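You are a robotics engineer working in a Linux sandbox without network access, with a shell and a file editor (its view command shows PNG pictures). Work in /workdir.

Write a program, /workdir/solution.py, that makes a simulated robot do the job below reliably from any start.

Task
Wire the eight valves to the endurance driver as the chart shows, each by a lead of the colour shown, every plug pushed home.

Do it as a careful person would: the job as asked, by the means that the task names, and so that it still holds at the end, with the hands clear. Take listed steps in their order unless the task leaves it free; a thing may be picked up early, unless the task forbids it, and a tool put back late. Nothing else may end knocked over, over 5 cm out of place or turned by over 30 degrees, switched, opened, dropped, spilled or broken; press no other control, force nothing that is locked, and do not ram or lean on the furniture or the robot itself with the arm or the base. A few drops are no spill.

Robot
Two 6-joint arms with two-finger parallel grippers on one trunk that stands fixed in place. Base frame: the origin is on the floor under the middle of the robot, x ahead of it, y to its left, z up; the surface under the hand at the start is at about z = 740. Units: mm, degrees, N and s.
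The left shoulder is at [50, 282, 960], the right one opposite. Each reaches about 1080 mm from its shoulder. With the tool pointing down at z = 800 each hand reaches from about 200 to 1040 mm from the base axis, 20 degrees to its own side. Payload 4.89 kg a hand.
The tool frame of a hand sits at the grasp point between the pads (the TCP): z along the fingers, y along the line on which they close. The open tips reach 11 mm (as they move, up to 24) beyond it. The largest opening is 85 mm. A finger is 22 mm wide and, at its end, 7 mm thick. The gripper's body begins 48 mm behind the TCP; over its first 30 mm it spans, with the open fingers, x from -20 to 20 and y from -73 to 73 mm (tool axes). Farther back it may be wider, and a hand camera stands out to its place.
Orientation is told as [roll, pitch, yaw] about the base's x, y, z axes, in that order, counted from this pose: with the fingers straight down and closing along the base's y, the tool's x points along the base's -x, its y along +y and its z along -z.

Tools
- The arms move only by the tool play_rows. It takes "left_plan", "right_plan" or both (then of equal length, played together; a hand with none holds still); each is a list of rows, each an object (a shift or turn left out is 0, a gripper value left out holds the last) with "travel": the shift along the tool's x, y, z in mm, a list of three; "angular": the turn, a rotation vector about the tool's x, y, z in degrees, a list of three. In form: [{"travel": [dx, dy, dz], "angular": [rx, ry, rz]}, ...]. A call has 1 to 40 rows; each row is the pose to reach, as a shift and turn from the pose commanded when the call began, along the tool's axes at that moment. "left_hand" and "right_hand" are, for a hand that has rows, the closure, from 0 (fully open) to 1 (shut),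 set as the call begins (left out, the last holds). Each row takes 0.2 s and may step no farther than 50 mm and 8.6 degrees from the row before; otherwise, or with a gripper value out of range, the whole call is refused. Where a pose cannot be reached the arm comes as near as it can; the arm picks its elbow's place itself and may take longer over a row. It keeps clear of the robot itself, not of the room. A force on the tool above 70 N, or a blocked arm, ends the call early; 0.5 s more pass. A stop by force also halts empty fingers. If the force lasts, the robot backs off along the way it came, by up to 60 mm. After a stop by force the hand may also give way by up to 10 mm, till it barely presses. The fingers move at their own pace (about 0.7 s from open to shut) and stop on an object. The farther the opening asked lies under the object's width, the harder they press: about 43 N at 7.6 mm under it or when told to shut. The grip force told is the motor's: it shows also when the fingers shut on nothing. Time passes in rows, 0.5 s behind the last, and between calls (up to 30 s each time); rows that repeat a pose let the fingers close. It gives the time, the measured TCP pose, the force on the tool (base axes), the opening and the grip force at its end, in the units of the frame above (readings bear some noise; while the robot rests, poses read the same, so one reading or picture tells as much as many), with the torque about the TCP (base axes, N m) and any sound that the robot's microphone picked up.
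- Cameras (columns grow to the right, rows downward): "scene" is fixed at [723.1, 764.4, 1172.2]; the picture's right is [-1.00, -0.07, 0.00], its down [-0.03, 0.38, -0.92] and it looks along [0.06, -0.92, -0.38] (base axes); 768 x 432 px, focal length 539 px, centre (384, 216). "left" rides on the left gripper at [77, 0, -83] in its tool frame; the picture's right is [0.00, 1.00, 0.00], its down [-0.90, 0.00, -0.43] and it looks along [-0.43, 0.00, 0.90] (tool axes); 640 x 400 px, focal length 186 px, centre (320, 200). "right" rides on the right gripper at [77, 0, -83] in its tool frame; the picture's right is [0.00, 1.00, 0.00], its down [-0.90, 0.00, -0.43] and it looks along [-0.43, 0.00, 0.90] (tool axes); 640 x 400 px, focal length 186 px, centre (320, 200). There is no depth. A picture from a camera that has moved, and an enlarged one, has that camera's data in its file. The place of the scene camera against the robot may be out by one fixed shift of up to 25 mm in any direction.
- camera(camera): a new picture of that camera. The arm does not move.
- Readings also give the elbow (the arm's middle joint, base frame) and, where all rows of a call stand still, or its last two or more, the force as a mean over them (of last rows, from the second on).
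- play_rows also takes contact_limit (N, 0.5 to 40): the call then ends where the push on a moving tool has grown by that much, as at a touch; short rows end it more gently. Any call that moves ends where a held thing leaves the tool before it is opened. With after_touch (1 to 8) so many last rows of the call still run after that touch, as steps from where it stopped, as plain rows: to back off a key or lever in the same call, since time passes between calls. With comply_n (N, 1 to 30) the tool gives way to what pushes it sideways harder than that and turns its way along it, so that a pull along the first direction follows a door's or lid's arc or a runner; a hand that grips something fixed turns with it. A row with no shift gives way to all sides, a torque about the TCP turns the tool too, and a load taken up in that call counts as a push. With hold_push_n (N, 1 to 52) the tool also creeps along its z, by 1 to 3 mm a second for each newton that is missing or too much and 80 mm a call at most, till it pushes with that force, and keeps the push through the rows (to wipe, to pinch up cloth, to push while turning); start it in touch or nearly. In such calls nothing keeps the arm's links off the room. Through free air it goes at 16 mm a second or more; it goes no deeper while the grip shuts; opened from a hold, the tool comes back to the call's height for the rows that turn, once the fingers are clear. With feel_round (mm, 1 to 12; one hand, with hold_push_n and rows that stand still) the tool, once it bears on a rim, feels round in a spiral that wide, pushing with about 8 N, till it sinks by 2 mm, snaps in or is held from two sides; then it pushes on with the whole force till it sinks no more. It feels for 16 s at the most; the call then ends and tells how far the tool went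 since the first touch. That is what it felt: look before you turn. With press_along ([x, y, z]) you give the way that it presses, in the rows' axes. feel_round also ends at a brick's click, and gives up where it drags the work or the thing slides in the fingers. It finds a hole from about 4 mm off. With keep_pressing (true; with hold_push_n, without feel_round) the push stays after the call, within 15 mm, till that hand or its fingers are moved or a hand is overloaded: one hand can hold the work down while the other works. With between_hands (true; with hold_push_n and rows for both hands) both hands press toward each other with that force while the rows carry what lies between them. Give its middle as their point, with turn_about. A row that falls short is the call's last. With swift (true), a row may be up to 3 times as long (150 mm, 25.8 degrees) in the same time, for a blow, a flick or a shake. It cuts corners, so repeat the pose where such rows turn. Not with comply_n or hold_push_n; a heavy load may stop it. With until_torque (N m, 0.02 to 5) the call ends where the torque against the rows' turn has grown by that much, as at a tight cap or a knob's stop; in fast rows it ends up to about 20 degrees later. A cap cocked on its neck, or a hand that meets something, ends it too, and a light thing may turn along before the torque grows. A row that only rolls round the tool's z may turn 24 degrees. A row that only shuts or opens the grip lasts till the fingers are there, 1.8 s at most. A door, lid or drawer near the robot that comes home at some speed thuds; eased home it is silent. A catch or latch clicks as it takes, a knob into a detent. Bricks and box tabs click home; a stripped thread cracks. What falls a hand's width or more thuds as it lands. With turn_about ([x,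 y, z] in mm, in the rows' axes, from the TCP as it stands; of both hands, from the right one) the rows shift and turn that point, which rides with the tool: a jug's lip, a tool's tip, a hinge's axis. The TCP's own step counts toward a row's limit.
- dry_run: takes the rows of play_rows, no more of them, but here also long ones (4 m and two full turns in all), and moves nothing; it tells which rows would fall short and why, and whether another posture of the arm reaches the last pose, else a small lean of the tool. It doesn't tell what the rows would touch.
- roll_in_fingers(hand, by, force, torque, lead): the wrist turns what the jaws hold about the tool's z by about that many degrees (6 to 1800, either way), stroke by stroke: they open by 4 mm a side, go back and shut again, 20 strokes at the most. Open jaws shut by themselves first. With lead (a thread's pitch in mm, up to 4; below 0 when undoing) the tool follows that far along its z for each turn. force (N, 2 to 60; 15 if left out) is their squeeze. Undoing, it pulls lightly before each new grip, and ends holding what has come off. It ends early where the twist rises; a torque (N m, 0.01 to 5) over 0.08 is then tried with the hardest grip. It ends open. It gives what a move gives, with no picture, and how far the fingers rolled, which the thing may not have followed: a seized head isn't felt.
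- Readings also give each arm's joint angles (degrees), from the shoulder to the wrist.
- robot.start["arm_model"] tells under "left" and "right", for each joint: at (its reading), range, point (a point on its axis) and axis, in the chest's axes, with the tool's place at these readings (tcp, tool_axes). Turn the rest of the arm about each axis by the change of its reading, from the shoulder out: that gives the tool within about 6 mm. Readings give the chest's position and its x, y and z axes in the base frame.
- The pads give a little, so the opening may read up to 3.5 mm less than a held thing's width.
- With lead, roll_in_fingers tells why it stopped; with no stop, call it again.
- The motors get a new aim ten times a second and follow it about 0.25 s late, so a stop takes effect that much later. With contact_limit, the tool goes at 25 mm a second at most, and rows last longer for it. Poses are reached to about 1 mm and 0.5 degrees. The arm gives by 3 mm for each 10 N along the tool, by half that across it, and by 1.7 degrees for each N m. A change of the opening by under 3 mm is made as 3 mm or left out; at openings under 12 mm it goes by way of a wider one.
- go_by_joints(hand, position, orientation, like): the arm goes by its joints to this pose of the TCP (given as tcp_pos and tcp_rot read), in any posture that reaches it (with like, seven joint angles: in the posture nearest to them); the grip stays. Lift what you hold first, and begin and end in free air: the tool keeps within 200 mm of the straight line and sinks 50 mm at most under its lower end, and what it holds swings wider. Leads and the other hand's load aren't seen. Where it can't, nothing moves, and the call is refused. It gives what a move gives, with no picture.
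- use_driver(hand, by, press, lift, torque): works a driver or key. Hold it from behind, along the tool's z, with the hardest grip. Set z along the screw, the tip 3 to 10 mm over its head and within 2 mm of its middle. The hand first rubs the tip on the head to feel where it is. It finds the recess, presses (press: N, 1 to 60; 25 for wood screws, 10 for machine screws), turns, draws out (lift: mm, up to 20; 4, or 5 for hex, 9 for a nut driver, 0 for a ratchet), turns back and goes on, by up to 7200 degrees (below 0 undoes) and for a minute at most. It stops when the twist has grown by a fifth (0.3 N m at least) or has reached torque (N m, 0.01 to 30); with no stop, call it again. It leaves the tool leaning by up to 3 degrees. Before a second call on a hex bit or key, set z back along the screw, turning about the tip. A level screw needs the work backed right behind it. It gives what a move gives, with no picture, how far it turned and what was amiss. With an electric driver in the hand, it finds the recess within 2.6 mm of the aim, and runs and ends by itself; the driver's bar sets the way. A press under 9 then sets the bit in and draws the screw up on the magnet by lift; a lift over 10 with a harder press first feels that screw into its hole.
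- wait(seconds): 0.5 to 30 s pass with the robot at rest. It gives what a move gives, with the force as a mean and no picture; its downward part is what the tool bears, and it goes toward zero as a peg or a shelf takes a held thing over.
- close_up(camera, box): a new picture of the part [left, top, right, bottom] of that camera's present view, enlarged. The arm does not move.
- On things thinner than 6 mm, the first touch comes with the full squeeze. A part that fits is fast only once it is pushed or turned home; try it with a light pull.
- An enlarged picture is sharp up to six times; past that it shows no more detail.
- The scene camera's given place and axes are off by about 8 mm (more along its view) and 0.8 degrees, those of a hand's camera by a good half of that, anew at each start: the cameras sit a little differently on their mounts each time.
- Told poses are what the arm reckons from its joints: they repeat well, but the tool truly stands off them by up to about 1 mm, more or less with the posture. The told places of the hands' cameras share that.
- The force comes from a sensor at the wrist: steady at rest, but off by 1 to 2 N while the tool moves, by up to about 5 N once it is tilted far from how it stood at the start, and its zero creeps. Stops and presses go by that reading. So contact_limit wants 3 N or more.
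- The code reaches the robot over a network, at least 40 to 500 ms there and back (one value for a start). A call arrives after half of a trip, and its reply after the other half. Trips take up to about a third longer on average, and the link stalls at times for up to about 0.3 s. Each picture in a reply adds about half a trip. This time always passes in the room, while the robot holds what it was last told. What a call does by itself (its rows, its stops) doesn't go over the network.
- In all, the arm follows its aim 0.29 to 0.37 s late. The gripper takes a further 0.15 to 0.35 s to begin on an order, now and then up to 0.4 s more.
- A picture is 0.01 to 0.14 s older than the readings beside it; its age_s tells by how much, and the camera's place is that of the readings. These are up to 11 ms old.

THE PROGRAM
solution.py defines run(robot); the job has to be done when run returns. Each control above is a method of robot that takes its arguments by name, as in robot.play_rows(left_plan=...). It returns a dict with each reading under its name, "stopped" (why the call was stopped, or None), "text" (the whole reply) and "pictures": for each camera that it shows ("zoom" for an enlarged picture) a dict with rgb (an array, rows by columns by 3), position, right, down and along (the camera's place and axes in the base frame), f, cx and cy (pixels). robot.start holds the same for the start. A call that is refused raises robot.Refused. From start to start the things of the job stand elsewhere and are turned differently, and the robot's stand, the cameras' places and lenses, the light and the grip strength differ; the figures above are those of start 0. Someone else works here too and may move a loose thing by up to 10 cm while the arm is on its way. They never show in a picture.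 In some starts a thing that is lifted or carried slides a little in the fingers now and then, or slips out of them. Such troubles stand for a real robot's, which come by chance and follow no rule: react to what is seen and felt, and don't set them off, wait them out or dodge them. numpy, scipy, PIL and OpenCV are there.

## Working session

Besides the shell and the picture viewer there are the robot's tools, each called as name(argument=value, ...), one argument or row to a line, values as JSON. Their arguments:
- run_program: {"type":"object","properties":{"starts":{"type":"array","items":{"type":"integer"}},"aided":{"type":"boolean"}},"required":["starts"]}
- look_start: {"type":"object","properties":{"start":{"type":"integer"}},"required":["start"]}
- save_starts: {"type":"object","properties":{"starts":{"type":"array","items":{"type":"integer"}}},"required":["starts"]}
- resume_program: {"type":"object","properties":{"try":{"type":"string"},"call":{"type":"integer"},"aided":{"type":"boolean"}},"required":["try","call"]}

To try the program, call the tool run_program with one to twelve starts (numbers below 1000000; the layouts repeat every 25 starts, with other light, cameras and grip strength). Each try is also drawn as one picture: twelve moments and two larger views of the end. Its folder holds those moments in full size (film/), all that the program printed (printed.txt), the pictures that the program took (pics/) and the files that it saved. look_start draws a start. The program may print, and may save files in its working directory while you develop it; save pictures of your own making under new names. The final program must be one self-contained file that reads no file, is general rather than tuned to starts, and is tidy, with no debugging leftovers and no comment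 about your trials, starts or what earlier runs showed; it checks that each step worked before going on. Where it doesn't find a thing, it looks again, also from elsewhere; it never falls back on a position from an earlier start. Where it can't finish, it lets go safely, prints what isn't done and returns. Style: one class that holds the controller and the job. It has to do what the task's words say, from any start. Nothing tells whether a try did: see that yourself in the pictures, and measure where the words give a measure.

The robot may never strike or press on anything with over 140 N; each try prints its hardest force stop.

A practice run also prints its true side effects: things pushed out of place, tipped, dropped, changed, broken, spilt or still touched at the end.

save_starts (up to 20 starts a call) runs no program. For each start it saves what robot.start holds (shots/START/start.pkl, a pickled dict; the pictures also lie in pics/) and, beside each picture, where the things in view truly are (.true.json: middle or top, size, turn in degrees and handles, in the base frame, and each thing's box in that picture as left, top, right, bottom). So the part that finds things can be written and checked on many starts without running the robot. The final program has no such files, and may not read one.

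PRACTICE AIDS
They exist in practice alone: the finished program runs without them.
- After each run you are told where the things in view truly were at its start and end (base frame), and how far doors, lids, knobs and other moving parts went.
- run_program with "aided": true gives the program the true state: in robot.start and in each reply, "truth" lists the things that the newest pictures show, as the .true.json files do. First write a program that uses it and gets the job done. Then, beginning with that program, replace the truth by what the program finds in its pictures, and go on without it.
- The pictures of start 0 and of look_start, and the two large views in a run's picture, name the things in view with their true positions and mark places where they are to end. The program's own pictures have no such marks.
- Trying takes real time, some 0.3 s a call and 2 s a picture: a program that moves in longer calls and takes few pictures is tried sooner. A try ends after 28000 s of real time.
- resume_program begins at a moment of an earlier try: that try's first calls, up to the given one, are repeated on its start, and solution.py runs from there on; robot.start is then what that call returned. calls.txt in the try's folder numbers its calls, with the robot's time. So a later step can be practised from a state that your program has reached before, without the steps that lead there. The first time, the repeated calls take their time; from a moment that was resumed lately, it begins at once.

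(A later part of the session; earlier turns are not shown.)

```bash
cd /workdir && sed -n 386,445p runs/022_start2016/log.txt | cut -c1-260; ls runs/022_start2016/n*.jpg; cat c_head.py c_geom.py
```

```text
[1149 c672 s0] seated {1: 1.0, 2: 1.0, 3: 1.0, 4: 1.0, 6: 1.0, 7: 1.0}
[1149 c673 s0] seated {9: 1.0, 11: 1.0, 12: 1.0, 13: 1.0, 14: 1.0}
[1149 c673 s0] STEP (5, 0, 'blue') held [] ready [] plugged [1, 2, 3, 4, 6, 7, 8, 9, 11, 12, 13, 14]
[1152 c676 s0] survey right cost 37.8 along 38.4 at [ 953.98 -265.85  745.58] hd -42 pitch 5 room [37.9 37.9] bend 102 open 15.2 blue [ 924.66 -241.08  746.6 ] [ 0.78 -0.63 -0.01] tip [ 900.78 -221.79  747.01] s1.00 f0.73
[1156 c678 s0] hover right cost 53.5 along 38.4 at [ 953.71 -265.27  745.58] hd -42 pitch 5 room [37.9 37.9] bend -4 open 15.2 blue [ 924.52 -240.36  747.47] [ 0.78 -0.62  0.  ] tip [ 900.5  -221.24  747.46] s1.00 f0.86
[1161 c681 s0] down [1.14 0.37 1.05] None
[1163 c682 s0] width 2.9
[1168 c683 s0] STEP (5, 0, 'blue') held ['right'] ready [] plugged [1, 2, 3, 4, 6, 7, 8, 9, 11, 12, 13, 14]
[1178 c686 s0] hanging blue [ 860.33   -2.   1021.33] [ 0.35 -0.22  0.91] tip [849.66   4.75 993.34] s0.99 f0.89
[1178 c687 s0] hanging blue [ 889.11  -13.76 1020.48] [ 0.28 -0.25  0.93] tip [880.58  -6.2  991.97] s1.00 f0.94
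[1178 c688 s0] hanging blue [ 861.07   -7.69 1020.37] [ 0.39 -0.22  0.89] tip [849.13  -0.85 992.93] s0.97 f0.83
[1187 c690 s0] hanging blue [ 868.59   -4.54 1019.63] [ 0.37 -0.24  0.9 ] tip [857.27   2.92 992.08] s1.00 f0.92
[1187 c691 s0] hanging blue [ 882.37  -18.01 1019.7 ] [ 0.3  -0.23  0.93] tip [873.2  -11.06 991.24] s0.97 f0.93
[1187 c692 s0] hanging blue [ 869.36   -3.89 1019.56] [ 0.36 -0.25  0.9 ] tip [858.15   3.79 992.03] s0.98 f0.91
[1190 c694 s0] hanging blue [ 868.23   -5.53 1019.25] [ 0.36 -0.24  0.9 ] tip [857.25   1.78 991.53] s1.00 f0.97
[1190 c695 s0] hanging blue [ 881.94  -16.79 1019.12] [ 0.31 -0.24  0.92] tip [872.4   -9.57 990.85] s1.00 f0.91
[1190 c696 s0] hanging blue [ 868.18   -6.04 1019.19] [ 0.36 -0.24  0.9 ] tip [857.26   1.21 991.43] s1.00 f0.96
[1198 c698 s0] hanging blue [ 870.21   -7.74 1019.05] [ 0.35 -0.24  0.91] tip [859.51  -0.51 991.2 ] s1.00 f0.98
[1198 c699 s0] hanging blue [ 879.39  -14.73 1018.97] [ 0.32 -0.24  0.92] tip [869.59  -7.5  990.79] s1.00 f0.93
[1198 c700 s0] hanging blue [ 871.19   -8.41 1018.91] [ 0.35 -0.24  0.91] tip [860.55  -1.15 991.05] s1.00 f0.96
[1204 c702 s0] hanging blue [ 874.12  -10.41 1018.91] [ 0.33 -0.24  0.91] tip [863.84  -3.15 990.9 ] s1.00 f0.98
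[1204 c703 s0] hanging blue [ 875.63  -11.73 1018.94] [ 0.33 -0.23  0.92] tip [865.56  -4.55 990.84] s1.00 f0.98
[1204 c704 s0] hanging blue [ 875.85  -12.39 1018.83] [ 0.33 -0.24  0.91] tip [865.64  -5.16 990.8 ] s1.00 f0.95
[1208 c706 s0] hanging blue [ 874.03  -10.09 1019.28] [ 0.33 -0.23  0.91] tip [863.87  -2.9  991.22] s1.00 f0.96
[1210 c708 s0] held left blue [ 4.78  0.33 13.52] [-0.82 -0.01 -0.58] tip [29.85  0.55 31.24] s0.86 f0.99 width 14.8
[1210 c708 s0] STEP (5, 0, 'blue') held ['right', 'left'] ready ['left'] plugged [1, 2, 3, 4, 6, 7, 8, 9, 11, 12, 13, 14]
[1214 c709 s0] TROUBLE Trouble('the arm was stopped on its way: stopped in row 14 (right hand): the force on the tool passed its limit at 84 N (the readings are from after the stop); the commanded pose is now the measured one') [14.8, 2.9]
[1219 c713 s0] regroup [14.8, 2.9] ['right', 'left']
[1219 c713 s0] STEP (5, 0, 'blue') held ['right', 'left'] ready ['left'] plugged [1, 2, 3, 4, 6, 7, 8, 9, 11, 12, 13, 14]
[1221 c714 s0] TROUBLE Trouble('the arm was stopped on its way: stopped in row 8 (right hand): the force on the tool passed its limit at 87 N (the readings are from after the stop); the commanded pose is now the measured one') [14.8, 2.9]
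[1226 c718 s0] regroup [14.8, 2.9] ['right', 'left']
[1226 c718 s0] STEP (5, 0, 'blue') held ['right', 'left'] ready ['left'] plugged [1, 2, 3, 4, 6, 7, 8, 9, 11, 12, 13, 14]
[1228 c719 s0] TROUBLE Trouble('the arm was stopped on its way: stopped in row 8 (right hand): the force on the tool passed its limit at 83 N (the readings are from after the stop); the commanded pose is now the measured one') [14.8, 2.9]
[1231 c723 s0] regroup [14.8, 2.3] ['right', 'left']
[1231 c723 s0] STEP (5, 0, 'blue') held ['right', 'left'] ready ['left'] plugged [1, 2, 3, 4, 6, 7, 8, 9, 11, 12, 13, 14]
[1238 c726 s0] SHORT [('right', ([ 790.1,  -26.9, 1025.6]), ([ 789.63,  -27.75, 1013.49]))]
[1239 c727 s0] SHORT [('right', ([ 788.7,  -28.5, 1001.5]), ([ 789.63,  -27.75, 1013.49]))]
[1243 c730 s0] hanging blue [ 760.81   18.87 1046.69] [ 0.13 -0.15  0.98] tip [ 756.95   23.34 1016.56] s0.99 f0.88
[1243 c731 s0] hanging blue [ 886.37   -3.48 1045.75] [-0.21 -0.06  0.98] tip [ 892.89   -1.51 1015.82] s0.90 f0.93
[1243 c732 s0] hanging blue [ 783.34   15.65 1042.83] [ 0.06 -0.12  0.99] tip [ 781.52   19.43 1012.42] s0.97 f0.95
[1254 c734 s0] hanging blue [ 847.92    1.24 1043.09] [-0.22 -0.08  0.97] tip [ 854.69    3.6  1013.24] s1.00 f0.93
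[1254 c735 s0] hanging blue [ 798.69   12.65 1041.63] [ 0.01 -0.12  0.99] tip [ 798.48   16.19 1011.13] s0.97 f0.82
[1254 c736 s0] hanging blue [ 849.5     2.03 1042.52] [-0.18 -0.08  0.98] tip [ 854.94    4.47 1012.4 ] s1.00 f0.88
[1264 c738 s0] hanging blue [ 821.92    7.47 1041.14] [-0.1  -0.1   0.99] tip [ 824.87   10.46 1010.73] s0.94 f0.93
[1264 c739 s0] hanging blue [ 828.31    6.81 1041.26] [-0.11 -0.09  0.99] tip [ 831.63    9.7  1010.88] s0.94 f0.89
[1264 c740 s0] hanging blue [ 817.99    8.17 1041.27] [-0.09 -0.1   0.99] tip [ 820.73   11.35 1010.86] s0.97 f0.93
[1267 c742 s0] hanging blue [ 817.56    8.43 1041.28] [-0.08 -0.1   0.99] tip [ 819.98   11.6  1010.84] s0.94 f0.86
[1267 c743 s0] hanging blue [ 831.7     5.05 1041.71] [-0.14 -0.09  0.99] tip [ 836.07    7.85 1011.45] s0.99 f0.85
[1267 c744 s0] hanging blue [ 815.      9.41 1041.35] [-0.07 -0.11  0.99] tip [ 817.16   12.71 1010.9 ] s1.00 f0.92
[1275 c746 s0] hanging blue [ 819.39    8.21 1041.39] [-0.09 -0.1   0.99] tip [ 822.12   11.39 1010.98] s0.94 f0.86
[1275 c747 s0] hanging blue [ 824.38    6.96 1041.48] [-0.11 -0.1   0.99] tip [ 827.63    9.96 1011.1 ] s0.94 f0.91
[1275 c748 s0] hanging blue [ 825.64    6.54 1041.5 ] [-0.1  -0.09  0.99] tip [ 828.83    9.44 1011.1 ] s0.94 f0.96
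[1281 c750 s0] hanging blue [ 822.28    7.46 1041.47] [-0.1  -0.1   0.99] tip [ 825.36   10.5  1011.08] s0.94 f0.91
[1281 c751 s0] hanging blue [ 822.57    7.48 1041.45] [-0.1  -0.1   0.99] tip [ 825.51   10.54 1011.05] s0.94 f0.92
[1281 c752 s0] hanging blue [ 825.19    6.64 1041.54] [-0.11 -0.1   0.99] tip [ 828.54    9.64 1011.17] s0.94 f0.93
[1285 c754 s0] hanging blue [ 823.53    7.52 1041.55] [-0.1  -0.1   0.99] tip [ 826.57   10.49 1011.15] s0.97 f0.92
[1287 c756 s0] held right blue [ 4.26  0.25 15.58] [-0.82  0.   -0.57] tip [29.41  0.2  33.17] s0.95 f1.00 width 14.0
[1287 c756 s0] STEP (5, 0, 'blue') held ['left', 'right'] ready ['left', 'right'] plugged [1, 2, 3, 4, 6, 7, 8, 9, 11, 12, 13, 14]
[1291 c758 s0] held left blue [ 4.7   0.32 13.45] [-0.81 -0.   -0.59] tip [29.48  0.46 31.56] s0.92 f0.97 width 14.4
[1291 c759 s0] held right blue [ 4.22  0.23 15.6 ] [-0.81  0.   -0.58] tip [29.23  0.22 33.41] s0.92 f0.97 width 14.0
runs/022_start2016/n001_fault.jpg
runs/022_start2016/n002_trouble.jpg
runs/022_start2016/n003_fault.jpg
runs/022_start2016/n004_trouble.jpg
runs/022_start2016/n005_unplugged.jpg
runs/022_start2016/n006_fault.jpg
runs/022_start2016/n007_trouble.jpg
runs/022_start2016/n008_fault.jpg
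runs/022_start2016/n009_trouble.jpg
runs/022_start2016/n010_fault.jpg
runs/022_start2016/n011_trouble.jpg
runs/022_start2016/n012_fault.jpg
runs/022_start2016/n013_trouble.jpg
runs/022_start2016/n014_trouble.jpg
runs/022_start2016/n015_trouble.jpg
runs/022_start2016/n016_trouble.jpg
runs/022_start2016/n017_fault.jpg
runs/022_start2016/n018_trouble.jpg
runs/022_start2016/n019_trouble.jpg
runs/022_start2016/n020_trouble.jpg
runs/022_start2016/n021_fault.jpg
runs/022_start2016/n022_trouble.jpg
runs/022_start2016/n023_unplugged.jpg
"""Wires eight valves to the endurance driver as the chart shows.

Each lead is lifted by one end until it hangs free. The two hands then take its
plugs out of the air, tips down, and push them into the charted sockets.
Lengths are in mm, angles in degrees, forces in N.
"""
import cv2
import numpy as np
from scipy.ndimage import map_coordinates
from scipy.optimize import least_squares, linear_sum_assignment
from scipy.spatial.transform import Rotation

HANDS = ("left", "right")
SIDE = {"left": 1.0, "right": -1.0}
OTHER = {"left": "right", "right": "left"}
COLOURS = ("yellow", "blue")
X, Y, Z = np.eye(3)
TOOL_DOWN = np.diag([-1.0, 1.0, -1.0])
TABLE_HEIGHT = 740.0
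FULL_OPENING = 85.0
FINGER_END, FINGER_THICKNESS = 24.0, 7.5
CORD_GRIP, PLUG_GRIP, WIDEST_GRIP = 1.8, 12.0, 16.5
MOST_SETBACKS = 30

# A plug is held tip down at this place and along this axis of the tool, pitched by HOLD_PITCH.
HOLD_PITCH, HOLD_PLACE = 55.0, np.array([5.0, 0.0, 15.5])
HOLD_AXIS = -np.array([np.sin(np.radians(HOLD_PITCH)), 0, np.cos(np.radians(HOLD_PITCH))])
CATCH_HEIGHT, CARRY_LEAN = 300.0, 30.0

# The row of sockets from left to right: place along the row and height over the table.
ROW_PLACES = np.array([324, 278, 232, 186, 112, 80, 48, 16,
                       -16, -48, -80, -112, -186, -232, -278, -324.0])
ROW_HEIGHTS = np.array([65.5] * 4 + [52.5] * 8 + [65.5] * 4)
LABEL_DEPTHS = np.array([33.0] * 4 + [27.0] * 8 + [33.0] * 4)
LABEL_HEIGHTS = np.array([84.0] * 4 + [52.5] * 8 + [84.0] * 4)
DRIVER, CHANNEL_NAMES = tuple(range(4, 12)), "12345678"
VALVES, VALVE_NAMES = (0, 1, 2, 3, 12, 13, 14, 15), "ABCDEFGH"

# A plug along its axis, counted from the middle of its coloured body toward the cord.
PIN_END, COLLAR_END, BODY_FRONT, BODY_REAR, SLEEVE_END = -30.7, -19.6, -10.5, 10.4, 20.4
PIN_RADIUS, BODY_RADIUS, CORD_RADIUS = 4.2, 7.48, 2.1


class Trouble(Exception):
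    """A step did not work."""


class Wiring:
    """The controller and the job."""

    def __init__(self, robot):
        self.robot = robot
        self.start = self.state = robot.start
        self.aim = {hand: self.pose(hand) for hand in HANDS}
        self.mount = {hand: self.told_mount(hand) for hand in HANDS}
        self.mount_error = {}
        self.table = TABLE_HEIGHT
        self.rig = None
        self.sockets = {}
        self.held = {}
        self.plugged = set()
        self.links, self.wired = [], []
        self.inspected = True
        self.missed = []
        self.setbacks = 0

    # Geometry

    @staticmethod
    def unit(vector):
        vector = np.asarray(vector, float)
        return vector / np.maximum(np.linalg.norm(vector, axis=-1, keepdims=True), 1e-9)

    @staticmethod
    def turn(rotation_vector):
        return Rotation.from_rotvec(rotation_vector, degrees=True).as_matrix()

    @staticmethod
    def turn_of(matrix):
        return Rotation.from_matrix(matrix).as_rotvec(degrees=True)

    def angle(self, first, second):
        return np.degrees(np.arccos(np.clip(self.unit(first) @ self.unit(second), -1, 1)))

    def attitude(self, heading, pitch):
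        """Tool axes with the fingers pitched from straight down toward the heading."""
        return self.turn(Z * heading) @ self.turn(-Y * pitch) @ TOOL_DOWN

    def on_rig(self, back, left, height):
        """A point behind and left of the middle of the socket row, over the table."""
        middle, heading = self.rig
        return np.array([*middle, self.table]) + self.turn(Z * heading) @ [back, left, height]

    def to_rig(self, points):
        middle, heading = self.rig
        return (np.asarray(points) - [*middle, self.table]) @ self.turn(Z * heading)

    def reachable(self, hand, place, axes):
        """Whether the arm takes this pose, elbow bent and last joint within its range."""
        model = self.start["arm_model"][hand]
        base, shoulder, _, elbow, knuckle, wrist, flange = np.array(model["point"])
        hinge, spindle = np.array(model["axis"])[[1, 5]]
        span = sum(np.linalg.norm(np.cross(link, hinge))
                   for link in (elbow - shoulder, knuckle - elbow))
        reach = (place - axes[:, 2] * np.linalg.norm(np.cross(model["tcp"] - wrist, spindle))
                 - base - self.start["chest position"])
        swing = (np.arctan2(reach[1], reach[0])
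                 + np.arcsin((base - wrist) @ hinge / np.hypot(*reach[:2])))
        hinge = np.array([-np.sin(swing), np.cos(swing), 0])
        link = np.cross(axes[:, 2], hinge)
        if np.linalg.norm(link) < 0.3:
            return False
        reach = reach - self.unit(link) * abs((flange - wrist) @ spindle)
        return (np.linalg.norm(np.cross(reach, hinge)) < span - 15
                and self.angle(link, -axes[:, 0]) < 168)

    def within_reach(self, hand, poses):
        """The first of the poses that the arm takes, else the last."""
        return next((pose for pose in poses if self.reachable(hand, *pose)), poses[-1])

    # Motion

    def pose(self, hand):
        turn = Rotation.from_euler("xyz", self.state[hand + "_tcp_rot"], degrees=True)
        return np.array(self.state[hand + "_tcp_pos"], float), turn.as_matrix() @ TOOL_DOWN

    def force(self, hand):
        return np.array(self.state[hand + "_force"], float)

    def opening(self, hand):
        return self.state[hand + "_width"]

    def play(self, poses, openings=None, **options):
        """Plays one row for each pose, given in the base frame."""
        for hand, track in poses.items():
            place, axes = self.aim[hand]
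            options[hand + "_plan"] = [{"travel": ((point - place) @ axes).tolist(),
                                        "angular": self.turn_of(axes.T @ frame).tolist()}
                                       for point, frame in track]
        for hand, opening in (openings or {}).items():
            options[hand + "_hand"] = 1 - opening / FULL_OPENING
        self.state = self.robot.play_rows(**options)
        stopped = bool(self.state["stopped"])
        for hand, track in poses.items():
            self.aim[hand] = self.pose(hand) if stopped or "hold_push_n" in options else track[-1]
        if any(self.opening(hand) < (PLUG_GRIP if plug["ready"] else CORD_GRIP)
               for hand, plug in self.held.items()):
            raise Trouble("the lead slipped out of the fingers")
        return not stopped

    def glide(self, paths, speed=200.0, ramp=0.4, rest=0, openings=None, **options):
        """Moves the hands through their waypoints together, smoothed over the ramp's time."""
        legs = max(len(path) for path in paths.values())
        ways = {hand: np.array([[*place, *self.turn_of(self.aim[hand][1].T @ axes)]
                                for place, axes in [self.aim[hand], *path]
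                                + path[-1:] * (legs - len(path))])
                for hand, path in paths.items()}
        steps = np.diff(list(ways.values()), axis=1)
        times = np.cumsum([0, *np.maximum(np.linalg.norm(steps[..., :3], axis=2) / speed,
                                          np.linalg.norm(steps[..., 3:], axis=2) / 42).max(0)])
        count, window = max(1, int(np.ceil(times[-1] / 0.2))), max(1, round(ramp / 0.2))
        moments = np.arange(2 - window, count + window + rest) * times[-1] / count
        tracks = {}
        for hand, way in ways.items():
            rows = np.array([np.convolve(np.interp(moments, times, values),
                                         np.ones(window) / window, "valid") for values in way.T]).T
            tracks[hand] = [(row[:3], self.aim[hand][1] @ self.turn(row[3:])) for row in rows]
        return all(self.play({hand: track[row:row + 40] for hand, track in tracks.items()},
                             openings, **options) for row in range(0, len(rows), 40))

    def move(self, paths, **options):
        """Moves through free air as far as the arms reach; tells whether the hands arrived."""
        for _ in range(3):
            if not self.glide(paths, **options):
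                raise Trouble("the arm was stopped on its way: " + str(self.state["stopped"]))
            paths = {hand: path[-1:] for hand, path in paths.items() if not self.arrived(hand)}
            if not paths:
                return True
            self.note(f"SHORT {[(hand, self.pose(hand)[0], paths[hand][0][0]) for hand in paths]}")
            options["openings"] = None
            self.aim.update({hand: self.pose(hand) for hand in paths})
        return False

    def travel(self, paths, **options):
        """Moves to goals that have to be met exactly."""
        if not self.move(paths, **options):
            raise Trouble("the arm does not reach its goal")

    def arrived(self, hand):
        (place, axes), (goal, frame) = self.pose(hand), self.aim[hand]
        return (np.linalg.norm(place - goal) < 3.5
                and np.linalg.norm(self.turn_of(axes.T @ frame)) < 2)

    def grip(self, hand, opening):
        self.play({hand: [self.aim[hand]]}, {hand: opening})
```

```bash
cd /workdir && cat c_pick.py c_exp2.py mkmid.py c_dev.py
```

```text
    # Picking a lead off the table

    def cord_spots(self, view, plugs, corner, size):
        """The places within a rectangle of the table where a cord shows."""
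        grid = np.mgrid[0:size[0]:1.0, 0:size[1]:1.0].reshape(2, -1).T + corner
        points = np.column_stack([grid, np.full(len(grid), self.table + 3)])
        pixels = self.project(view, points)
        paint = np.maximum(*[self.sample(self.coloured(view, colour), pixels)
                             for colour in COLOURS])
        points = points[(paint > 0.5) & self.in_picture(view, pixels)]
        for plug in plugs:
            for along, radius in ((-8, 10.5), (-2, 10.5), (4, 10.5), (10, 10), (16, 6.5), (21, 5)):
                sight = plug["middle"] + along * plug["axis"] - view["place"]
                rays = self.unit(points - view["place"])
                points = points[np.linalg.norm(np.cross(rays, sight), axis=1) > radius]
        return points

    def cord_of(self, view, plug):
        """Follows the cord from its plug until it has turned aside or is lost.

        Gives points 9 mm apart and how far the cord has turned to the left.
        """
        way = self.unit(plug["axis"] * [1, 1, 0])
        track, turned = [plug["middle"] + SLEEVE_END * plug["axis"]], 0.0
        while len(track) < 24 and (abs(turned) < 75 or len(track) < 10):
            bends = np.arange(-45, 46, 3) * (1.8 if len(track) < 3 else 1)
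            ahead = track[-1] + 9 * self.turn(np.outer(bends, Z)) @ way
            ahead[:, 2] = self.table + max(7 - len(track), 2.5)
            paint = self.sample(self.coloured(view, plug["colour"]), self.project(view, ahead))
            if paint.max() < 0.5:
                break
            nearest = bends[np.argmax(paint - np.abs(bends) / 100 + (paint >= 0.5))]
            bend = np.average(bends, weights=paint * (np.abs(bends - nearest) < 25))
            way, turned = self.turn(Z * bend) @ way, turned + bend
            track.append(np.array([*(track[-1] + 9 * way)[:2], ahead[0, 2]]))
        return np.array(track), turned

    def outline_on_table(self, plug):
        lengths = np.linspace(PIN_END, SLEEVE_END, 18)
        radii = np.interp(lengths, [COLLAR_END - 3, COLLAR_END, BODY_REAR, BODY_REAR + 3],
                          [PIN_RADIUS, BODY_RADIUS, BODY_RADIUS, PIN_RADIUS])
        return np.concatenate([plug["middle"] + np.outer(lengths, plug["axis"])
                               + np.outer(way * radii, np.cross(Z, plug["axis"]))
                               for way in (-1, 0, 1)])

    def holds_in(self, view, corner, size, step):
        """The places on the plugs and cords in a rectangle, with the room on each side."""
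        plugs = [plug for plug in self.lying_plugs(view, corner, size, step) if plug["fit"] > 0.35]
        spots = self.cord_spots(view, plugs, corner - 40, np.add(size, 80))
        self.show(view, plugs)
        holds = []
        for plug in plugs:
            way = self.unit(plug["axis"] * [1, 1, 0])
            places = [(along, plug["middle"] + along * way, way) for along in (0, -7, 5)]
            track, plug["bend"] = self.cord_of(view, plug)
            places += [(SLEEVE_END + 9 * step, track[step],
                        self.unit((track[step + 1] - track[step - 1]) * [1, 1, 0]))
                       for step in range(2, min(len(track) - 1, 9))]
            others = [self.outline_on_table(other) for other in plugs if other is not plug]
            for along, point, way in places:
                radius = BODY_RADIUS if along < BODY_REAR else CORD_RADIUS
                frame = np.array([way, np.cross(Z, way)]).T
                cords = (spots - point) @ frame
                near = np.concatenate([cords[np.abs(cords[:, 1]) > 4.5],
                                       *[(other - point) @ frame for other in others]])
                near = near[np.abs(near[:, 0]) < 13, 1]
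                room = [np.min(side * near[side * near > 0], initial=40) - radius
                        for side in (-1, 1)]
                holds.append({"plug": plug, "along": along, "point": point, "way": way,
                              "radius": radius, "room": np.array(room)})
        return holds

    def plan_pick(self, hand, hold):
        """The most upright grip on the hold with its cost, or None if it is out of reach.

        A cord keeps its bend: taken so that it bends toward the other hand, it will
        later loop behind the sockets, out of the way.
        """
        gaps = np.clip((hold["room"] - FINGER_THICKNESS) / 2, 1.5, 5.5)
        point = hold["point"] + np.cross(Z, hold["way"]) * (gaps[1] - gaps[0]) / 2
        bearing = np.degrees(np.arctan2(hold["way"][1], hold["way"][0]))
        heading = (bearing + 90) % 180 - 90
        back = self.to_rig(point)[0]
        plug, on_cord = hold["plug"], hold["radius"] == CORD_RADIUS
        by_rig = back - 100 * np.cos(np.radians(heading)) < 45
        for pitch in (-15, -10, -5, 0, -20) if by_rig else (0, 5, -5, 10, -10, 15, 20, 25):
            axes = self.attitude(heading, pitch)
            tip = np.array([*point[:2], self.table + 0.8 + 11 * abs(np.sin(np.radians(pitch)))])
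            place = tip - FINGER_END * axes[:, 2]
            if all(self.reachable(hand, place + Z * up, axes) for up in (0, 70)):
                cost = (5 * max(0, 15 - hold["room"].min()) + (0.3 + 1.5 * on_cord) * abs(pitch)
                        + 0.1 * abs(bearing) + 0.05 * back - 0.02 * SIDE[hand] * point[1]
                        + 0.2 * abs(hold["along"]) + 10 * on_cord
                        + 40 * max(0, 0.9 - plug["score"]) + 200 * max(0, 0.55 - plug["fit"])
                        + 15 * (1 + SIDE[hand] * np.clip(plug["bend"] / 75, -1, 1))
                        + sum(25 for miss in self.missed if np.linalg.norm(miss - point) < 12))
                return dict(hold, hand=hand, cost=cost, place=place, axes=axes, heading=heading,
                            pitch=pitch, opening=2 * hold["radius"] + gaps.sum())
        return None

    def best_pick(self, holds, hands):
        wanted = {link[2] for link in self.links}
        plans = [self.plan_pick(hand, hold) for hold in holds for hand in hands
                 if hold["plug"]["colour"] in wanted]
        return min(filter(None, plans), key=lambda plan: plan["cost"], default=None)

    def survey(self):
        """Looks over the table, from several places if need be, for the lead to take next."""
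        for back, aside, height, width in ((150, 230, 320, 520), (130, 330, 380, 720),
                                           (190, 130, 260, 400)):
            self.move(self.both(back, aside, height, 0, 10), openings=dict.fromkeys(HANDS, 0))
            holds = []
            for hand in HANDS:
                view = self.look_at(hand, self.on_rig(220, SIDE[hand] * aside, 0), 0.42 * width)
                corner = self.on_rig(52, (SIDE[hand] - 1) / 2 * width - 20, 0)[:2]
                holds += self.holds_in(view, corner, [340, width + 40], 2.5)
            plan = self.best_pick(holds, HANDS)
            if plan:
                return plan
        raise Trouble("no free lead is within reach")

    def hover(self, plan):
        """Looks at the planned hold from close by and plans the grip anew."""
        hand, other = plan["hand"], OTHER[plan["hand"]]
        self.note("survey " + self.brief_plan(plan))
        aside = max(330, 330 - SIDE[hand] * self.to_rig(plan["place"])[1])
        above = plan["place"] + 230 * Z, self.attitude(plan["heading"], plan["pitch"] + 20)
        clear = self.on_rig(30, SIDE[other] * aside, 370), self.attitude(0, 20)
        self.move({hand: [above, (plan["place"] + 60 * Z, plan["axes"])], other: [clear]},
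                  openings={hand: 60}, rest=1)
        middle = (plan["point"] + plan["plug"]["middle"]) / 2
        holds = self.holds_in(self.look_at(hand, middle, 75), middle[:2] - 70, [140, 140], 2.0)
        for radius in (25, 70):
            near = [one for one in holds if np.linalg.norm(one["point"] - plan["point"]) < radius]
            anew = self.best_pick(near, [hand])
            if anew:
                self.note("hover " + self.brief_plan(anew))
                return anew
        raise Trouble("the lead is no longer there")

    def grasp(self, plan):
        hand, place, axes, width = plan["hand"], plan["place"], plan["axes"], 2 * plan["radius"]
        self.travel({hand: [(place + 45 * Z, axes)]}, openings={hand: plan["opening"]}, rest=2)
        self.travel({hand: [(place + 18 * Z, axes)]}, speed=70)
        self.glide({hand: [(place, axes)]}, speed=25, ramp=0.2, contact_limit=8)
        self.note(f"down {self.pose(hand)[0] - place} {self.state['stopped']}")
        if self.pose(hand)[0][2] > place[2] + 3:
            raise Trouble("a finger landed on something")
        self.grip(hand, 0)
        self.note(f"width {self.opening(hand)}")
        if not max(CORD_GRIP, width - 4) < self.opening(hand) < width + 1.5:
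            self.grip(hand, plan["opening"] + 2)
            raise Trouble("the fingers did not close on the lead alone")
        self.held[hand] = {"colour": plan["plug"]["colour"], "along": plan["along"],
                           "middle": (plan["point"] - place) @ axes, "axis": plan["way"] @ axes,
                           "ready": False}

    def pick(self):
        """Takes one end of a lead, chooses a link of its colour and lifts it until it hangs."""
        plan = self.survey()
        try:
            plan = self.hover(plan)
            self.grasp(plan)
        except Trouble:
            self.missed.append(plan["point"])
            raise
        self.missed = []
        colours = [colour for _, _, colour in self.links]
        self.links.insert(0, self.links.pop(colours.index(plan["plug"]["colour"])))
        hand, place = plan["hand"], plan["place"]
        high = self.within_reach(hand, [
            (place + 400 * Z, self.attitude(heading, plan["pitch"] + 45))
            for heading in np.linspace(plan["heading"], -SIDE[hand] * 25, 5)])
        self.move({hand: [(place + 100 * Z, plan["axes"]), high]}, speed=120, ramp=1.2)
        self.snap("lifted")



def run(robot):
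    W = dev_controller(robot)
    seed = int(abs(robot.start["left_tcp_pos"][0]) * 10) % 8
    kinds = ["top", "inner_late", "lift", "outer_over", "swap", "inner_mid", "carry", "inner_over"]
    done = set()

    def due(kind):
        k = len(W.wired)
        if k not in done and kinds[(k + seed) % 8] == kind:
            done.add(k)
            W.note(f"FAULT {kind} lead {k}")
            return True

    def slip(hand):
        W.robot.play_rows(**{hand + "_plan": [{}] * 6, hand + "_hand": 0.55})
        W.state = W.robot.play_rows(**{hand + "_plan": [{}] * 4, hand + "_hand": 1.0})
        W.snap("fault")

    catch, push, note, hang_from, plug_in = W.catch, W.push, W.note, W.hang_from, W.plug_in

    def catch2(hand):
        if W.held[OTHER[hand]]["ready"] and due("swap") or due("top"):
            slip(OTHER[hand])
        catch(hand)

    def hang2(hand):
        if len(W.held) == 1 and due("lift"):
            slip(hand)
        hang_from(hand)

    def plug2(hand, socket):
        if socket in VALVES and due("carry"):
            slip(HANDS[seed % 2])
        plug_in(hand, socket)

    def push2(hand, socket, *a):
        if socket in VALVES and due("outer_over"):
            slip(hand)
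        if socket in DRIVER and due("inner_over"):
            slip(hand)
        return push(hand, socket, *a)

    def note2(text):
        note(text)
        if text.startswith("push") and text.endswith("True") and len(W.held) == 2 and due("inner_mid"):
            slip(HANDS[int(text.split()[1]) < 8])
        if text.startswith("STEP") and len(W.held) == 1 and W.links[0][1] in W.plugged and due("inner_late"):
            slip(list(W.held)[0])

    W.catch, W.push, W.note, W.hang_from, W.plug_in = catch2, push2, note2, hang2, plug2
    W.mark = lambda: checkpoint(W)
    W.work()
import re,sys
parts = open('parts').read().split()
src = ''.join(open(f'c_{p}.py').read() for p in parts)
src = '\n'.join(l for l in src.split('\n') if not re.match(r'\s*self\.(show\(|snap\("(lifted|carry|done))', l))
src += open('c_dev.py').read() + open(f'c_{sys.argv[1]}.py').read()
open('solution.py', 'w').write(src)

    # DEV
    def note(self, text):
        with open("log.txt", "a") as f:
            f.write(f"[{self.state['clock']:.0f} c{self.robot.calls} s{getattr(self, 'shown', 0)}] " + text.replace("np.float64", "").replace("array", "") + "\n")

    def show(self, view, plugs, gripped=False):
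        import pickle
        self.shown = getattr(self, "shown", 0) + 1
        im = np.ascontiguousarray(view["rgb"][:, :, ::-1].astype(np.uint8))
        for p in plugs:
            if p is None:
                continue
            mk = self.outline(view["place"], p["middle"], p["axis"], gripped)
            for (u, v), kk in zip(self.project(view, self.outline_points(view["place"], p["middle"], p["axis"], mk)), mk[:, 3]):
                cv2.circle(im, (int(u * 16), int(v * 16)), 14, (0, 0, 255) if kk else (0, 255, 0), -1, cv2.LINE_AA, 4)
        cv2.putText(im, f"{self.shown} t{self.state['clock']:.0f}", (5, 18), 0, 0.6, (255, 0, 255), 2)
        cv2.imwrite(f"s{self.shown:03d}.jpg", im)
        pickle.dump(({k: (v.astype(np.uint8) if k == "rgb" else v) for k, v in view.items() if k in ("rgb", "f", "centre", "place", "axes")}, plugs), open(f"s{self.shown:03d}.pkl", "wb"))

    def snap(self, name):
        self.snapped = getattr(self, "snapped", 0) + 1
        im = self.robot.camera(camera="scene")["pictures"]["scene"]["rgb"][:, :, ::-1].copy()
        cv2.putText(im, f"{name} t{self.state['clock']:.0f}", (5, 18), 0, 0.6, (255, 0, 255), 2)
        cv2.imwrite(f"n{self.snapped:03d}_{name}.jpg", im)

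    def mark(self):
        checkpoint(self)

    def brief_plan(self, p):
        return f"{p['hand']} cost {p['cost']:.1f} along {p['along']} at {p['point']} hd {p['heading']:.0f} pitch {p['pitch']} room {p['room']} bend {p['plug']['bend']:.0f} open {p['opening']:.1f} {self.brief(p['plug'])}"

    def brief(self, p):
        if p is None:
            return "None"
        return f"{p['colour']} {p['middle']} {p['axis']} tip {p['middle'] + PIN_END * p['axis']} s{p.get('score', 0):.2f} f{p.get('fit', 0):.2f}"


class Counted:
    """Counts calls and stores the controller's state, so that a try can be resumed."""

    def __init__(self, robot):
        self.real, self.start, self.calls, self.owner = robot, robot.start, 0, None
        self.Refused = robot.Refused

    def __getattr__(self, name):
        def call(**options):
            self.calls += 1
            reply = getattr(self.real, name)(**options)
            heard = [l for l in str(reply.get("text", "")).split("\n") if "heard" in l and l != "heard: snap"]
            if heard:
                open("log.txt", "a").write(f"[{reply.get('clock', 0):.0f} c{self.calls} s0] SOUND {heard}\n")
            return reply
        return call


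def dev_controller(robot):
    import glob, pickle
    np.set_printoptions(precision=2, suppress=True, linewidth=200)
    proxy = Counted(robot)
    if robot.start.get("clock", 1) == 0:
        return Wiring(proxy)
    name = glob.glob("/workdir/runs/" + open("/workdir/resume.txt").read().strip() + "*.pkl")[0]
    saved, calls = pickle.load(open(name, "rb"))
    W = Wiring(proxy) if False else Wiring.__new__(Wiring)
    W.__dict__.update(saved, robot=proxy)
    for h in HANDS:
        W.start["pictures"][h]["rgb"] = np.zeros((400, 640, 3), np.uint8)
    proxy.calls = calls
    print("resumed from", name, np.subtract(saved["state"]["left_tcp_pos"], robot.start.get("left_tcp_pos", 0)))
    return W


def checkpoint(W):
    import pickle
    saved = {k: v for k, v in W.__dict__.items() if k != "robot" and not callable(v)}
    saved["start"] = dict(W.start, pictures={h: dict(W.start["pictures"][h], rgb=np.broadcast_to(np.uint8(0), (400, 640, 3)).shape) for h in HANDS})
    saved["state"] = {k: v for k, v in W.state.items() if k != "pictures"}
    pickle.dump((saved, W.robot.calls), open(f"ck_{W.robot.calls:04d}_t{W.state['clock']:.1f}.pkl", "wb"))
```

```bash
cd /workdir && cat mont.py; sed -n 700,730p runs/022_start2016/calls.txt | cut -c1-300; python - <<'E'
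import cv2,numpy as np
fs=['runs/022_start2016/n014_trouble.jpg','runs/022_start2016/n016_trouble.jpg','runs/022_start218/n018_trouble.jpg','runs/022_start2007/n013_trouble.jpg']
ims=[cv2.imread(f) for f in fs]
cv2.imwrite('v/a.png',np.vstack([np.hstack(ims[:2]),np.hstack(ims[2:])]))
E
```

```text
import cv2,numpy as np,sys
def mont(files,cols,out,scale=1.0):
    ims=[cv2.imread(f) if isinstance(f,str) else f for f in files]
    ims=[cv2.resize(i,None,fx=scale,fy=scale,interpolation=cv2.INTER_AREA if scale<1 else cv2.INTER_CUBIC) for i in ims]
    h=max(i.shape[0] for i in ims);w=max(i.shape[1] for i in ims)
    rows=(len(ims)+cols-1)//cols
    M=np.zeros((rows*h,cols*w,3),np.uint8)
    for k,i in enumerate(ims):
        if i.ndim==2: i=cv2.cvtColor(i,cv2.COLOR_GRAY2BGR)
        M[k//cols*h:k//cols*h+i.shape[0],k%cols*w:k%cols*w+i.shape[1]]=i
    cv2.imwrite(out,M)
700 1199.2 s close_up
701 1204.0 s wait
702 1204.2 s close_up
703 1204.8 s close_up
704 1205.3 s close_up
705 1207.8 s play_rows
706 1208.0 s close_up
707 1210.1 s play_rows
708 1210.2 s close_up
709 1214.5 s play_rows
710 1214.6 s camera
711 1216.9 s wait
712 1218.0 s play_rows
713 1219.0 s play_rows
714 1221.2 s play_rows
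715 1221.4 s camera
716 1223.6 s wait
717 1224.7 s play_rows
718 1225.8 s play_rows
719 1228.0 s play_rows
720 1228.1 s camera
721 1229.2 s wait
722 1230.3 s play_rows
723 1231.3 s play_rows
724 1234.4 s play_rows
725 1236.3 s play_rows
726 1237.9 s play_rows
727 1239.4 s play_rows
728 1240.6 s play_rows
729 1243.1 s play_rows
730 1243.3 s close_up
```

View /workdir/v/a.png

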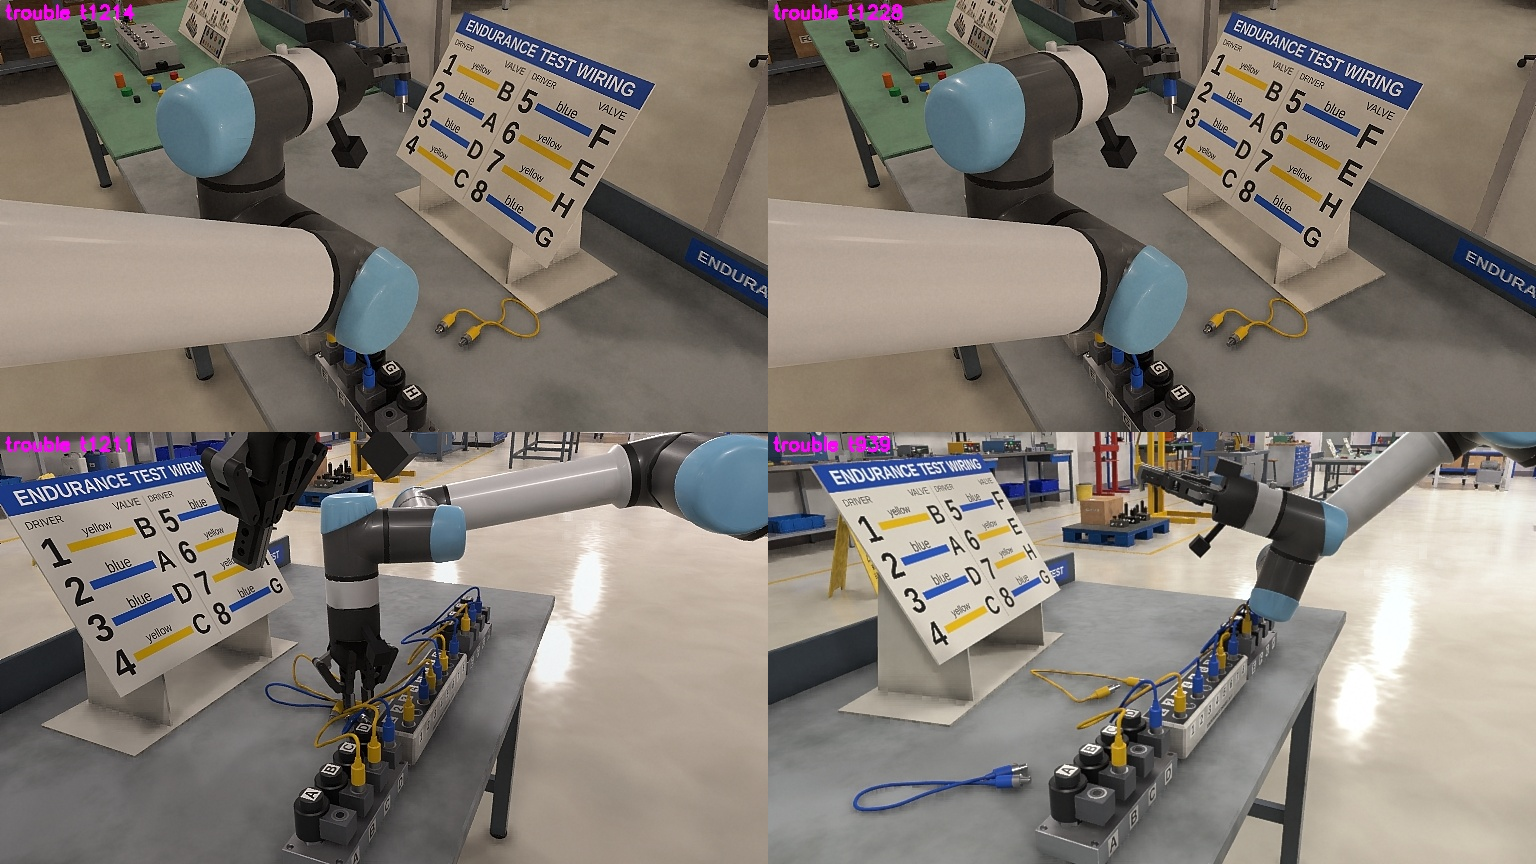

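```bash
cd /workdir && cat devlib.py | head -40; grep -n -B14 -A8 "arm was stopped" runs/022_start218/log.txt | cut -c1-250; echo; grep -n -B22 -A8 "arm was stopped" runs/022_start2007/log.txt | cut -c1-250;
```

```text
import numpy as np, pickle, json, cv2, time
from scipy.spatial.transform import Rotation as Rot
R0=np.diag([-1.,1.,-1.])
def rpy2R(r): return Rot.from_euler('xyz',r,degrees=True).as_matrix()@R0
def R2rpy(R): return Rot.from_matrix(R@R0.T).as_euler('xyz',degrees=True)
def rot(ax,deg): return Rot.from_rotvec(np.asarray(ax,float)*deg,degrees=True).as_matrix()
def pick_R(az,tilt): return rot([0,0,1],az)@rot([0,1,0],tilt)@R0
class Dev:
    def __init__(s,robot):
        s.r=robot; s.last=robot.start; s.cmd={h:s.pose(h) for h in ('left','right')}
    def pose(s,h): return np.array(s.last[h+'_tcp_pos'],float), rpy2R(s.last[h+'_tcp_rot'])
    def move(s,h,p,R,step=30.,turn=6.,grip=None,hold=0,about=None,**kw):
        p0,Ra=s.cmd[h]; p=np.array(p,float)
        o=np.zeros(3) if about is None else np.array(about,float)
        # p is the place of the point 'about' (tool frame)
        a0=p0+Ra@o
        d=Ra.T@(p-a0); w=Rot.from_matrix(Ra.T@R).as_rotvec(degrees=True)
        n=int(max(1,np.ceil(np.linalg.norm(d)/step),np.ceil(np.linalg.norm(w)/turn)))
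        rows=[]
        for k in range(1,n+1):
            Rk=Rot.from_rotvec(w*k/n,degrees=True).as_matrix()
            rows.append({'travel':list(map(float,o+d*k/n-Rk@o)),'angular':list(map(float,w*k/n))})
        rows+=[rows[-1]]*hold
        if grip is not None: kw[h+'_hand']=1-grip/85.
        t=time.time()
        s.last=L=s.r.play_rows(**{h+'_plan':rows},**kw)
        s.cmd[h]=(p-R@o,R)
        pm,Rm=s.pose(h)
        print('mv',np.round(s.cmd[h][0],1),'err',np.round(pm-s.cmd[h][0],1),np.round(Rot.from_matrix(Rm@R.T).as_rotvec(degrees=True),1),'F',L[h+'_force'],'w',L[h+'_width'],L[h+'_finger_force'],'stop',L['stopped'],'t',L['clock'],'real %.1f'%(time.time()-t),[l for l in L['text'].split('\n') if not l.startswith(('left','right','chest','clock'))])
        if L['stopped'] or 'hold_push_n' in kw: s.cmd[h]=(pm,Rm)
        return L
    def grip(s,h,w,n=3):
        return s.move(h,*s.cmd[h],grip=w,hold=n)
    def save(s,rep,name):
        rep=dict(rep); rep['state']={k:v for k,v in s.last.items() if k not in('pictures','truth')}
        pickle.dump(rep,open(name+'.pkl','wb'))
    def cam(s,c,name):
        rep=s.r.camera(camera=c); s.save(rep,name); s.pic=rep['pictures'][c]; return rep
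    def zoom(s,c,box,name):
        rep=s.r.close_up(camera=c,box=[int(b) for b in box]); s.save(rep,name); return rep
419-[1257 c732 s0] hanging yellow [ 891.85  -29.7  1007.73] [-0.37  0.36  0.85] tip [903.18 -40.9  981.49] s0.98 f0.92
420-[1257 c733 s0] hanging yellow [ 887.71  -14.65 1006.97] [-0.35  0.3   0.89] tip [898.47 -23.93 979.75] s0.90 f0.89
421-[1261 c735 s0] hanging yellow [ 885.42  -24.22 1008.29] [-0.37  0.34  0.86] tip [896.89 -34.74 981.83] s1.00 f0.85
422-[1261 c736 s0] hanging yellow [ 885.88  -18.83 1007.92] [-0.39  0.32  0.86] tip [897.78 -28.67 981.39] s1.00 f0.87
423-[1261 c737 s0] hanging yellow [ 886.38  -26.96 1008.37] [-0.38  0.35  0.85] tip [898.07 -37.78 982.13] s1.00 f0.85
424-[1267 c739 s0] hanging yellow [ 887.67  -22.85 1008.07] [-0.39  0.34  0.86] tip [899.64 -33.18 981.75] s1.00 f0.87
425-[1267 c740 s0] hanging yellow [ 882.58  -20.59 1007.87] [-0.37  0.33  0.87] tip [893.89 -30.75 981.2 ] s1.00 f0.88
426-[1267 c741 s0] hanging yellow [ 887.95  -22.85 1008.1 ] [-0.39  0.34  0.86] tip [899.96 -33.21 981.82] s1.00 f0.87
427-[1272 c743 s0] hanging yellow [ 884.04  -20.22 1007.85] [-0.37  0.33  0.87] tip [895.46 -30.24 981.18] s1.00 f0.86
428-[1272 c744 s0] hanging yellow [ 885.84  -23.56 1008.02] [-0.38  0.34  0.86] tip [897.64 -34.01 981.68] s1.00 f0.91
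429-[1272 c745 s0] hanging yellow [ 884.58  -21.58 1007.83] [-0.38  0.33  0.86] tip [896.33 -31.82 981.39] s1.00 f0.87
430-[1276 c747 s0] hanging yellow [ 885.4   -22.21 1008.77] [-0.37  0.33  0.87] tip [896.75 -32.28 982.08] s1.00 f0.86
431-[1278 c749 s0] held left yellow [ 3.83  0.73 15.43] [-0.82 -0.01 -0.57] tip [29.14  1.16 32.81] s0.88 f0.91 width 14.7
432-[1278 c749 s0] STEP (10, 15, 'yellow') held ['right', 'left'] ready ['left'] plugged [1, 2, 3, 4, 6, 7, 8, 9, 11, 12, 13, 14]
433:[1287 c752 s0] TROUBLE Trouble('the arm was stopped on its way: stopped in row 4 (right hand): the arm was blocked (forearm on something outside); the commanded pose is now the measured one') [14.7, 69.9]
434-[1290 c755 s0] regroup [14.7, 69.9] ['left']
435-[1293 c756 s0] STEP (10, 15, 'yellow') held ['left'] ready ['left'] plugged [1, 2, 3, 4, 6, 7, 8, 9, 11, 12, 13, 14]
436-[1298 c759 s0] hanging yellow [ 859.31    1.01 1047.31] [0.17 0.37 0.92] tip [ 854.16  -10.22 1019.2 ] s1.00 f0.98
437-[1298 c760 s0] hanging yellow [ 858.49    0.7  1047.33] [0.15 0.36 0.92] tip [ 853.75  -10.46 1019.13] s1.00 f0.97
438-[1298 c761 s0] hanging yellow [ 858.61    0.79 1047.32] [0.16 0.36 0.92] tip [ 853.67  -10.41 1019.17] s1.00 f0.99
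439-[1301 c763 s0] hanging yellow [ 860.38    1.61 1046.55] [0.19 0.37 0.91] tip [ 854.55   -9.85 1018.67] s1.00 f0.92
440-[1301 c764 s0] hanging yellow [ 860.43    1.68 1046.52] [0.19 0.37 0.91] tip [ 854.64   -9.76 1018.62] s1.00 f0.93
441-[1301 c765 s0] hanging yellow [ 860.47    1.7  1046.58] [0.19 0.37 0.91] tip [ 854.66   -9.74 1018.69] s1.00 f0.93

294-[883 c519 s0] push 8 0 0 1.3: off [ 0.41  0.04 -0.07] F [ 3.5  0.4 -4.1] False
295-[889 c522 s0] STEP (8, 13, 'blue') held [] ready [] plugged [1, 3, 4, 6, 8, 9, 11, 12, 13, 14]
296-[892 c524 s0] seated {1: 1.0, 3: 0.99, 4: 1.0, 6: 1.0}
297-[892 c525 s0] seated {9: 1.0, 11: 1.0, 12: 1.0, 13: 1.0, 14: 1.0}
298-[892 c525 s0] STEP (7, 2, 'yellow') held [] ready [] plugged [1, 3, 4, 6, 8, 9, 11, 12, 13, 14]
299-[894 c528 s0] survey right cost 21.1 along -7 at [910.89  54.26 748.21] hd -11 pitch 25 room [32.52 23.65] bend 92 open 26.0 yellow [917.76  52.93 748.21] [ 0.98 -0.19  0.07] tip [887.69  58.74 746.03] s0.90 f0.79
300-[899 c530 s0] hover right cost 27.3 along 0 at [916.54  52.31 748.58] hd -11 pitch 25 room [15.64 27.63] bend 39 open 24.5 yellow [916.54  52.31 748.58] [ 0.98 -0.19  0.05] tip [886.45  58.21 747.15] s1.00 f0.72
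301-[905 c533 s0] down [ 0.07 -1.16 -0.73] None
302-[906 c534 s0] width 14.8
303-[911 c535 s0] STEP (7, 2, 'yellow') held ['right'] ready [] plugged [1, 3, 4, 6, 8, 9, 11, 12, 13, 14]
304-[919 c538 s0] hanging yellow [ 858.96    4.68 1043.52] [0.04 0.1  0.99] tip [ 857.71    1.7  1013.  ] s1.00 f0.84
305-[919 c539 s0] hanging yellow [ 883.41   26.6  1044.06] [-0.04  0.02  1.  ] tip [ 884.56   26.02 1013.38] s1.00 f0.93
306-[919 c540 s0] hanging yellow [ 867.87   18.72 1043.33] [-0.01  0.04  1.  ] tip [ 868.07   17.34 1012.66] s0.98 f0.89
307-[922 c542 s0] hanging yellow [ 861.99   13.67 1043.29] [0.02 0.07 1.  ] tip [ 861.37   11.65 1012.66] s1.00 f0.87
308-[922 c543 s0] hanging yellow [ 871.98   12.98 1043.02] [0.01 0.06 1.  ] tip [ 871.59   11.19 1012.38] s1.00 f0.83
309-[922 c544 s0] hanging yellow [ 863.18   15.96 1043.13] [0.02 0.05 1.  ] tip [ 862.62   14.34 1012.48] s1.00 f0.88
310-[928 c546 s0] hanging yellow [ 870.23   18.17 1043.22] [0.   0.05 1.  ] tip [ 870.1    16.76 1012.55] s1.00 f0.94
311-[928 c547 s0] hanging yellow [ 870.42   18.13 1043.22] [0.   0.05 1.  ] tip [ 870.31   16.71 1012.56] s1.00 f0.94
312-[928 c548 s0] hanging yellow [ 870.37   18.15 1043.21] [0.01 0.05 1.  ] tip [ 870.13   16.76 1012.55] s1.00 f0.94
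313-[932 c550 s0] hanging yellow [ 870.82   17.72 1043.06] [0.02 0.04 1.  ] tip [ 870.28   16.36 1012.4 ] s1.00 f0.92
314-[934 c552 s0] held left yellow [ 4.38  1.2  18.02] [-0.83  0.   -0.56] tip [29.73  1.15 35.33] s0.81 f0.97 width 14.4
315-[934 c552 s0] STEP (7, 2, 'yellow') held ['right', 'left'] ready ['left'] plugged [1, 3, 4, 6, 8, 9, 11, 12, 13, 14]
316:[939 c553 s0] TROUBLE Trouble('the arm was stopped on its way: stopped in row 17 (right hand): the arm was blocked (forearm on something outside); the commanded pose is now the measured one') [14.4, 14.0]
317-[943 c557 s0] regroup [14.4, 14.0] ['right', 'left']
318-[943 c557 s0] STEP (7, 2, 'yellow') held ['right', 'left'] ready ['left'] plugged [1, 3, 4, 6, 8, 9, 11, 12, 13, 14]
319:[946 c559 s0] TROUBLE Trouble('the arm was stopped on its way: stopped in row 3 (right hand): the arm was blocked; the commanded pose is now the measured one') [14.4, 69.9]
320-[950 c562 s0] regroup [14.4, 69.9] ['left']
321-[953 c563 s0] STEP (7, 2, 'yellow') held ['left'] ready ['left'] plugged [1, 3, 4, 6, 8, 9, 11, 12, 13, 14]
322-[958 c566 s0] hanging yellow [ 847.11    1.38 1052.75] [ 0.36 -0.45  0.82] tip [ 836.08   15.15 1027.63] s1.00 f0.87
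323-[958 c567 s0] hanging yellow [ 846.77    0.98 1052.73] [ 0.36 -0.45  0.82] tip [ 835.7    14.78 1027.64] s1.00 f0.86
324-[958 c568 s0] hanging yellow [ 846.91    1.16 1052.74] [ 0.36 -0.45  0.82] tip [ 835.89   14.99 1027.64] s1.00 f0.85
325-[961 c570 s0] hanging yellow [ 846.04   -0.25 1052.31] [ 0.37 -0.44  0.82] tip [ 834.8    13.41 1027.22] s1.00 f0.88
326-[961 c571 s0] hanging yellow [ 846.07   -0.22 1052.27] [ 0.37 -0.44  0.82] tip [ 834.79   13.43 1027.19] s1.00 f0.87
327-[961 c572 s0] hanging yellow [ 846.11   -0.15 1052.34] [ 0.36 -0.45  0.82] tip [ 834.91   13.56 1027.26] s1.00 f0.86
```

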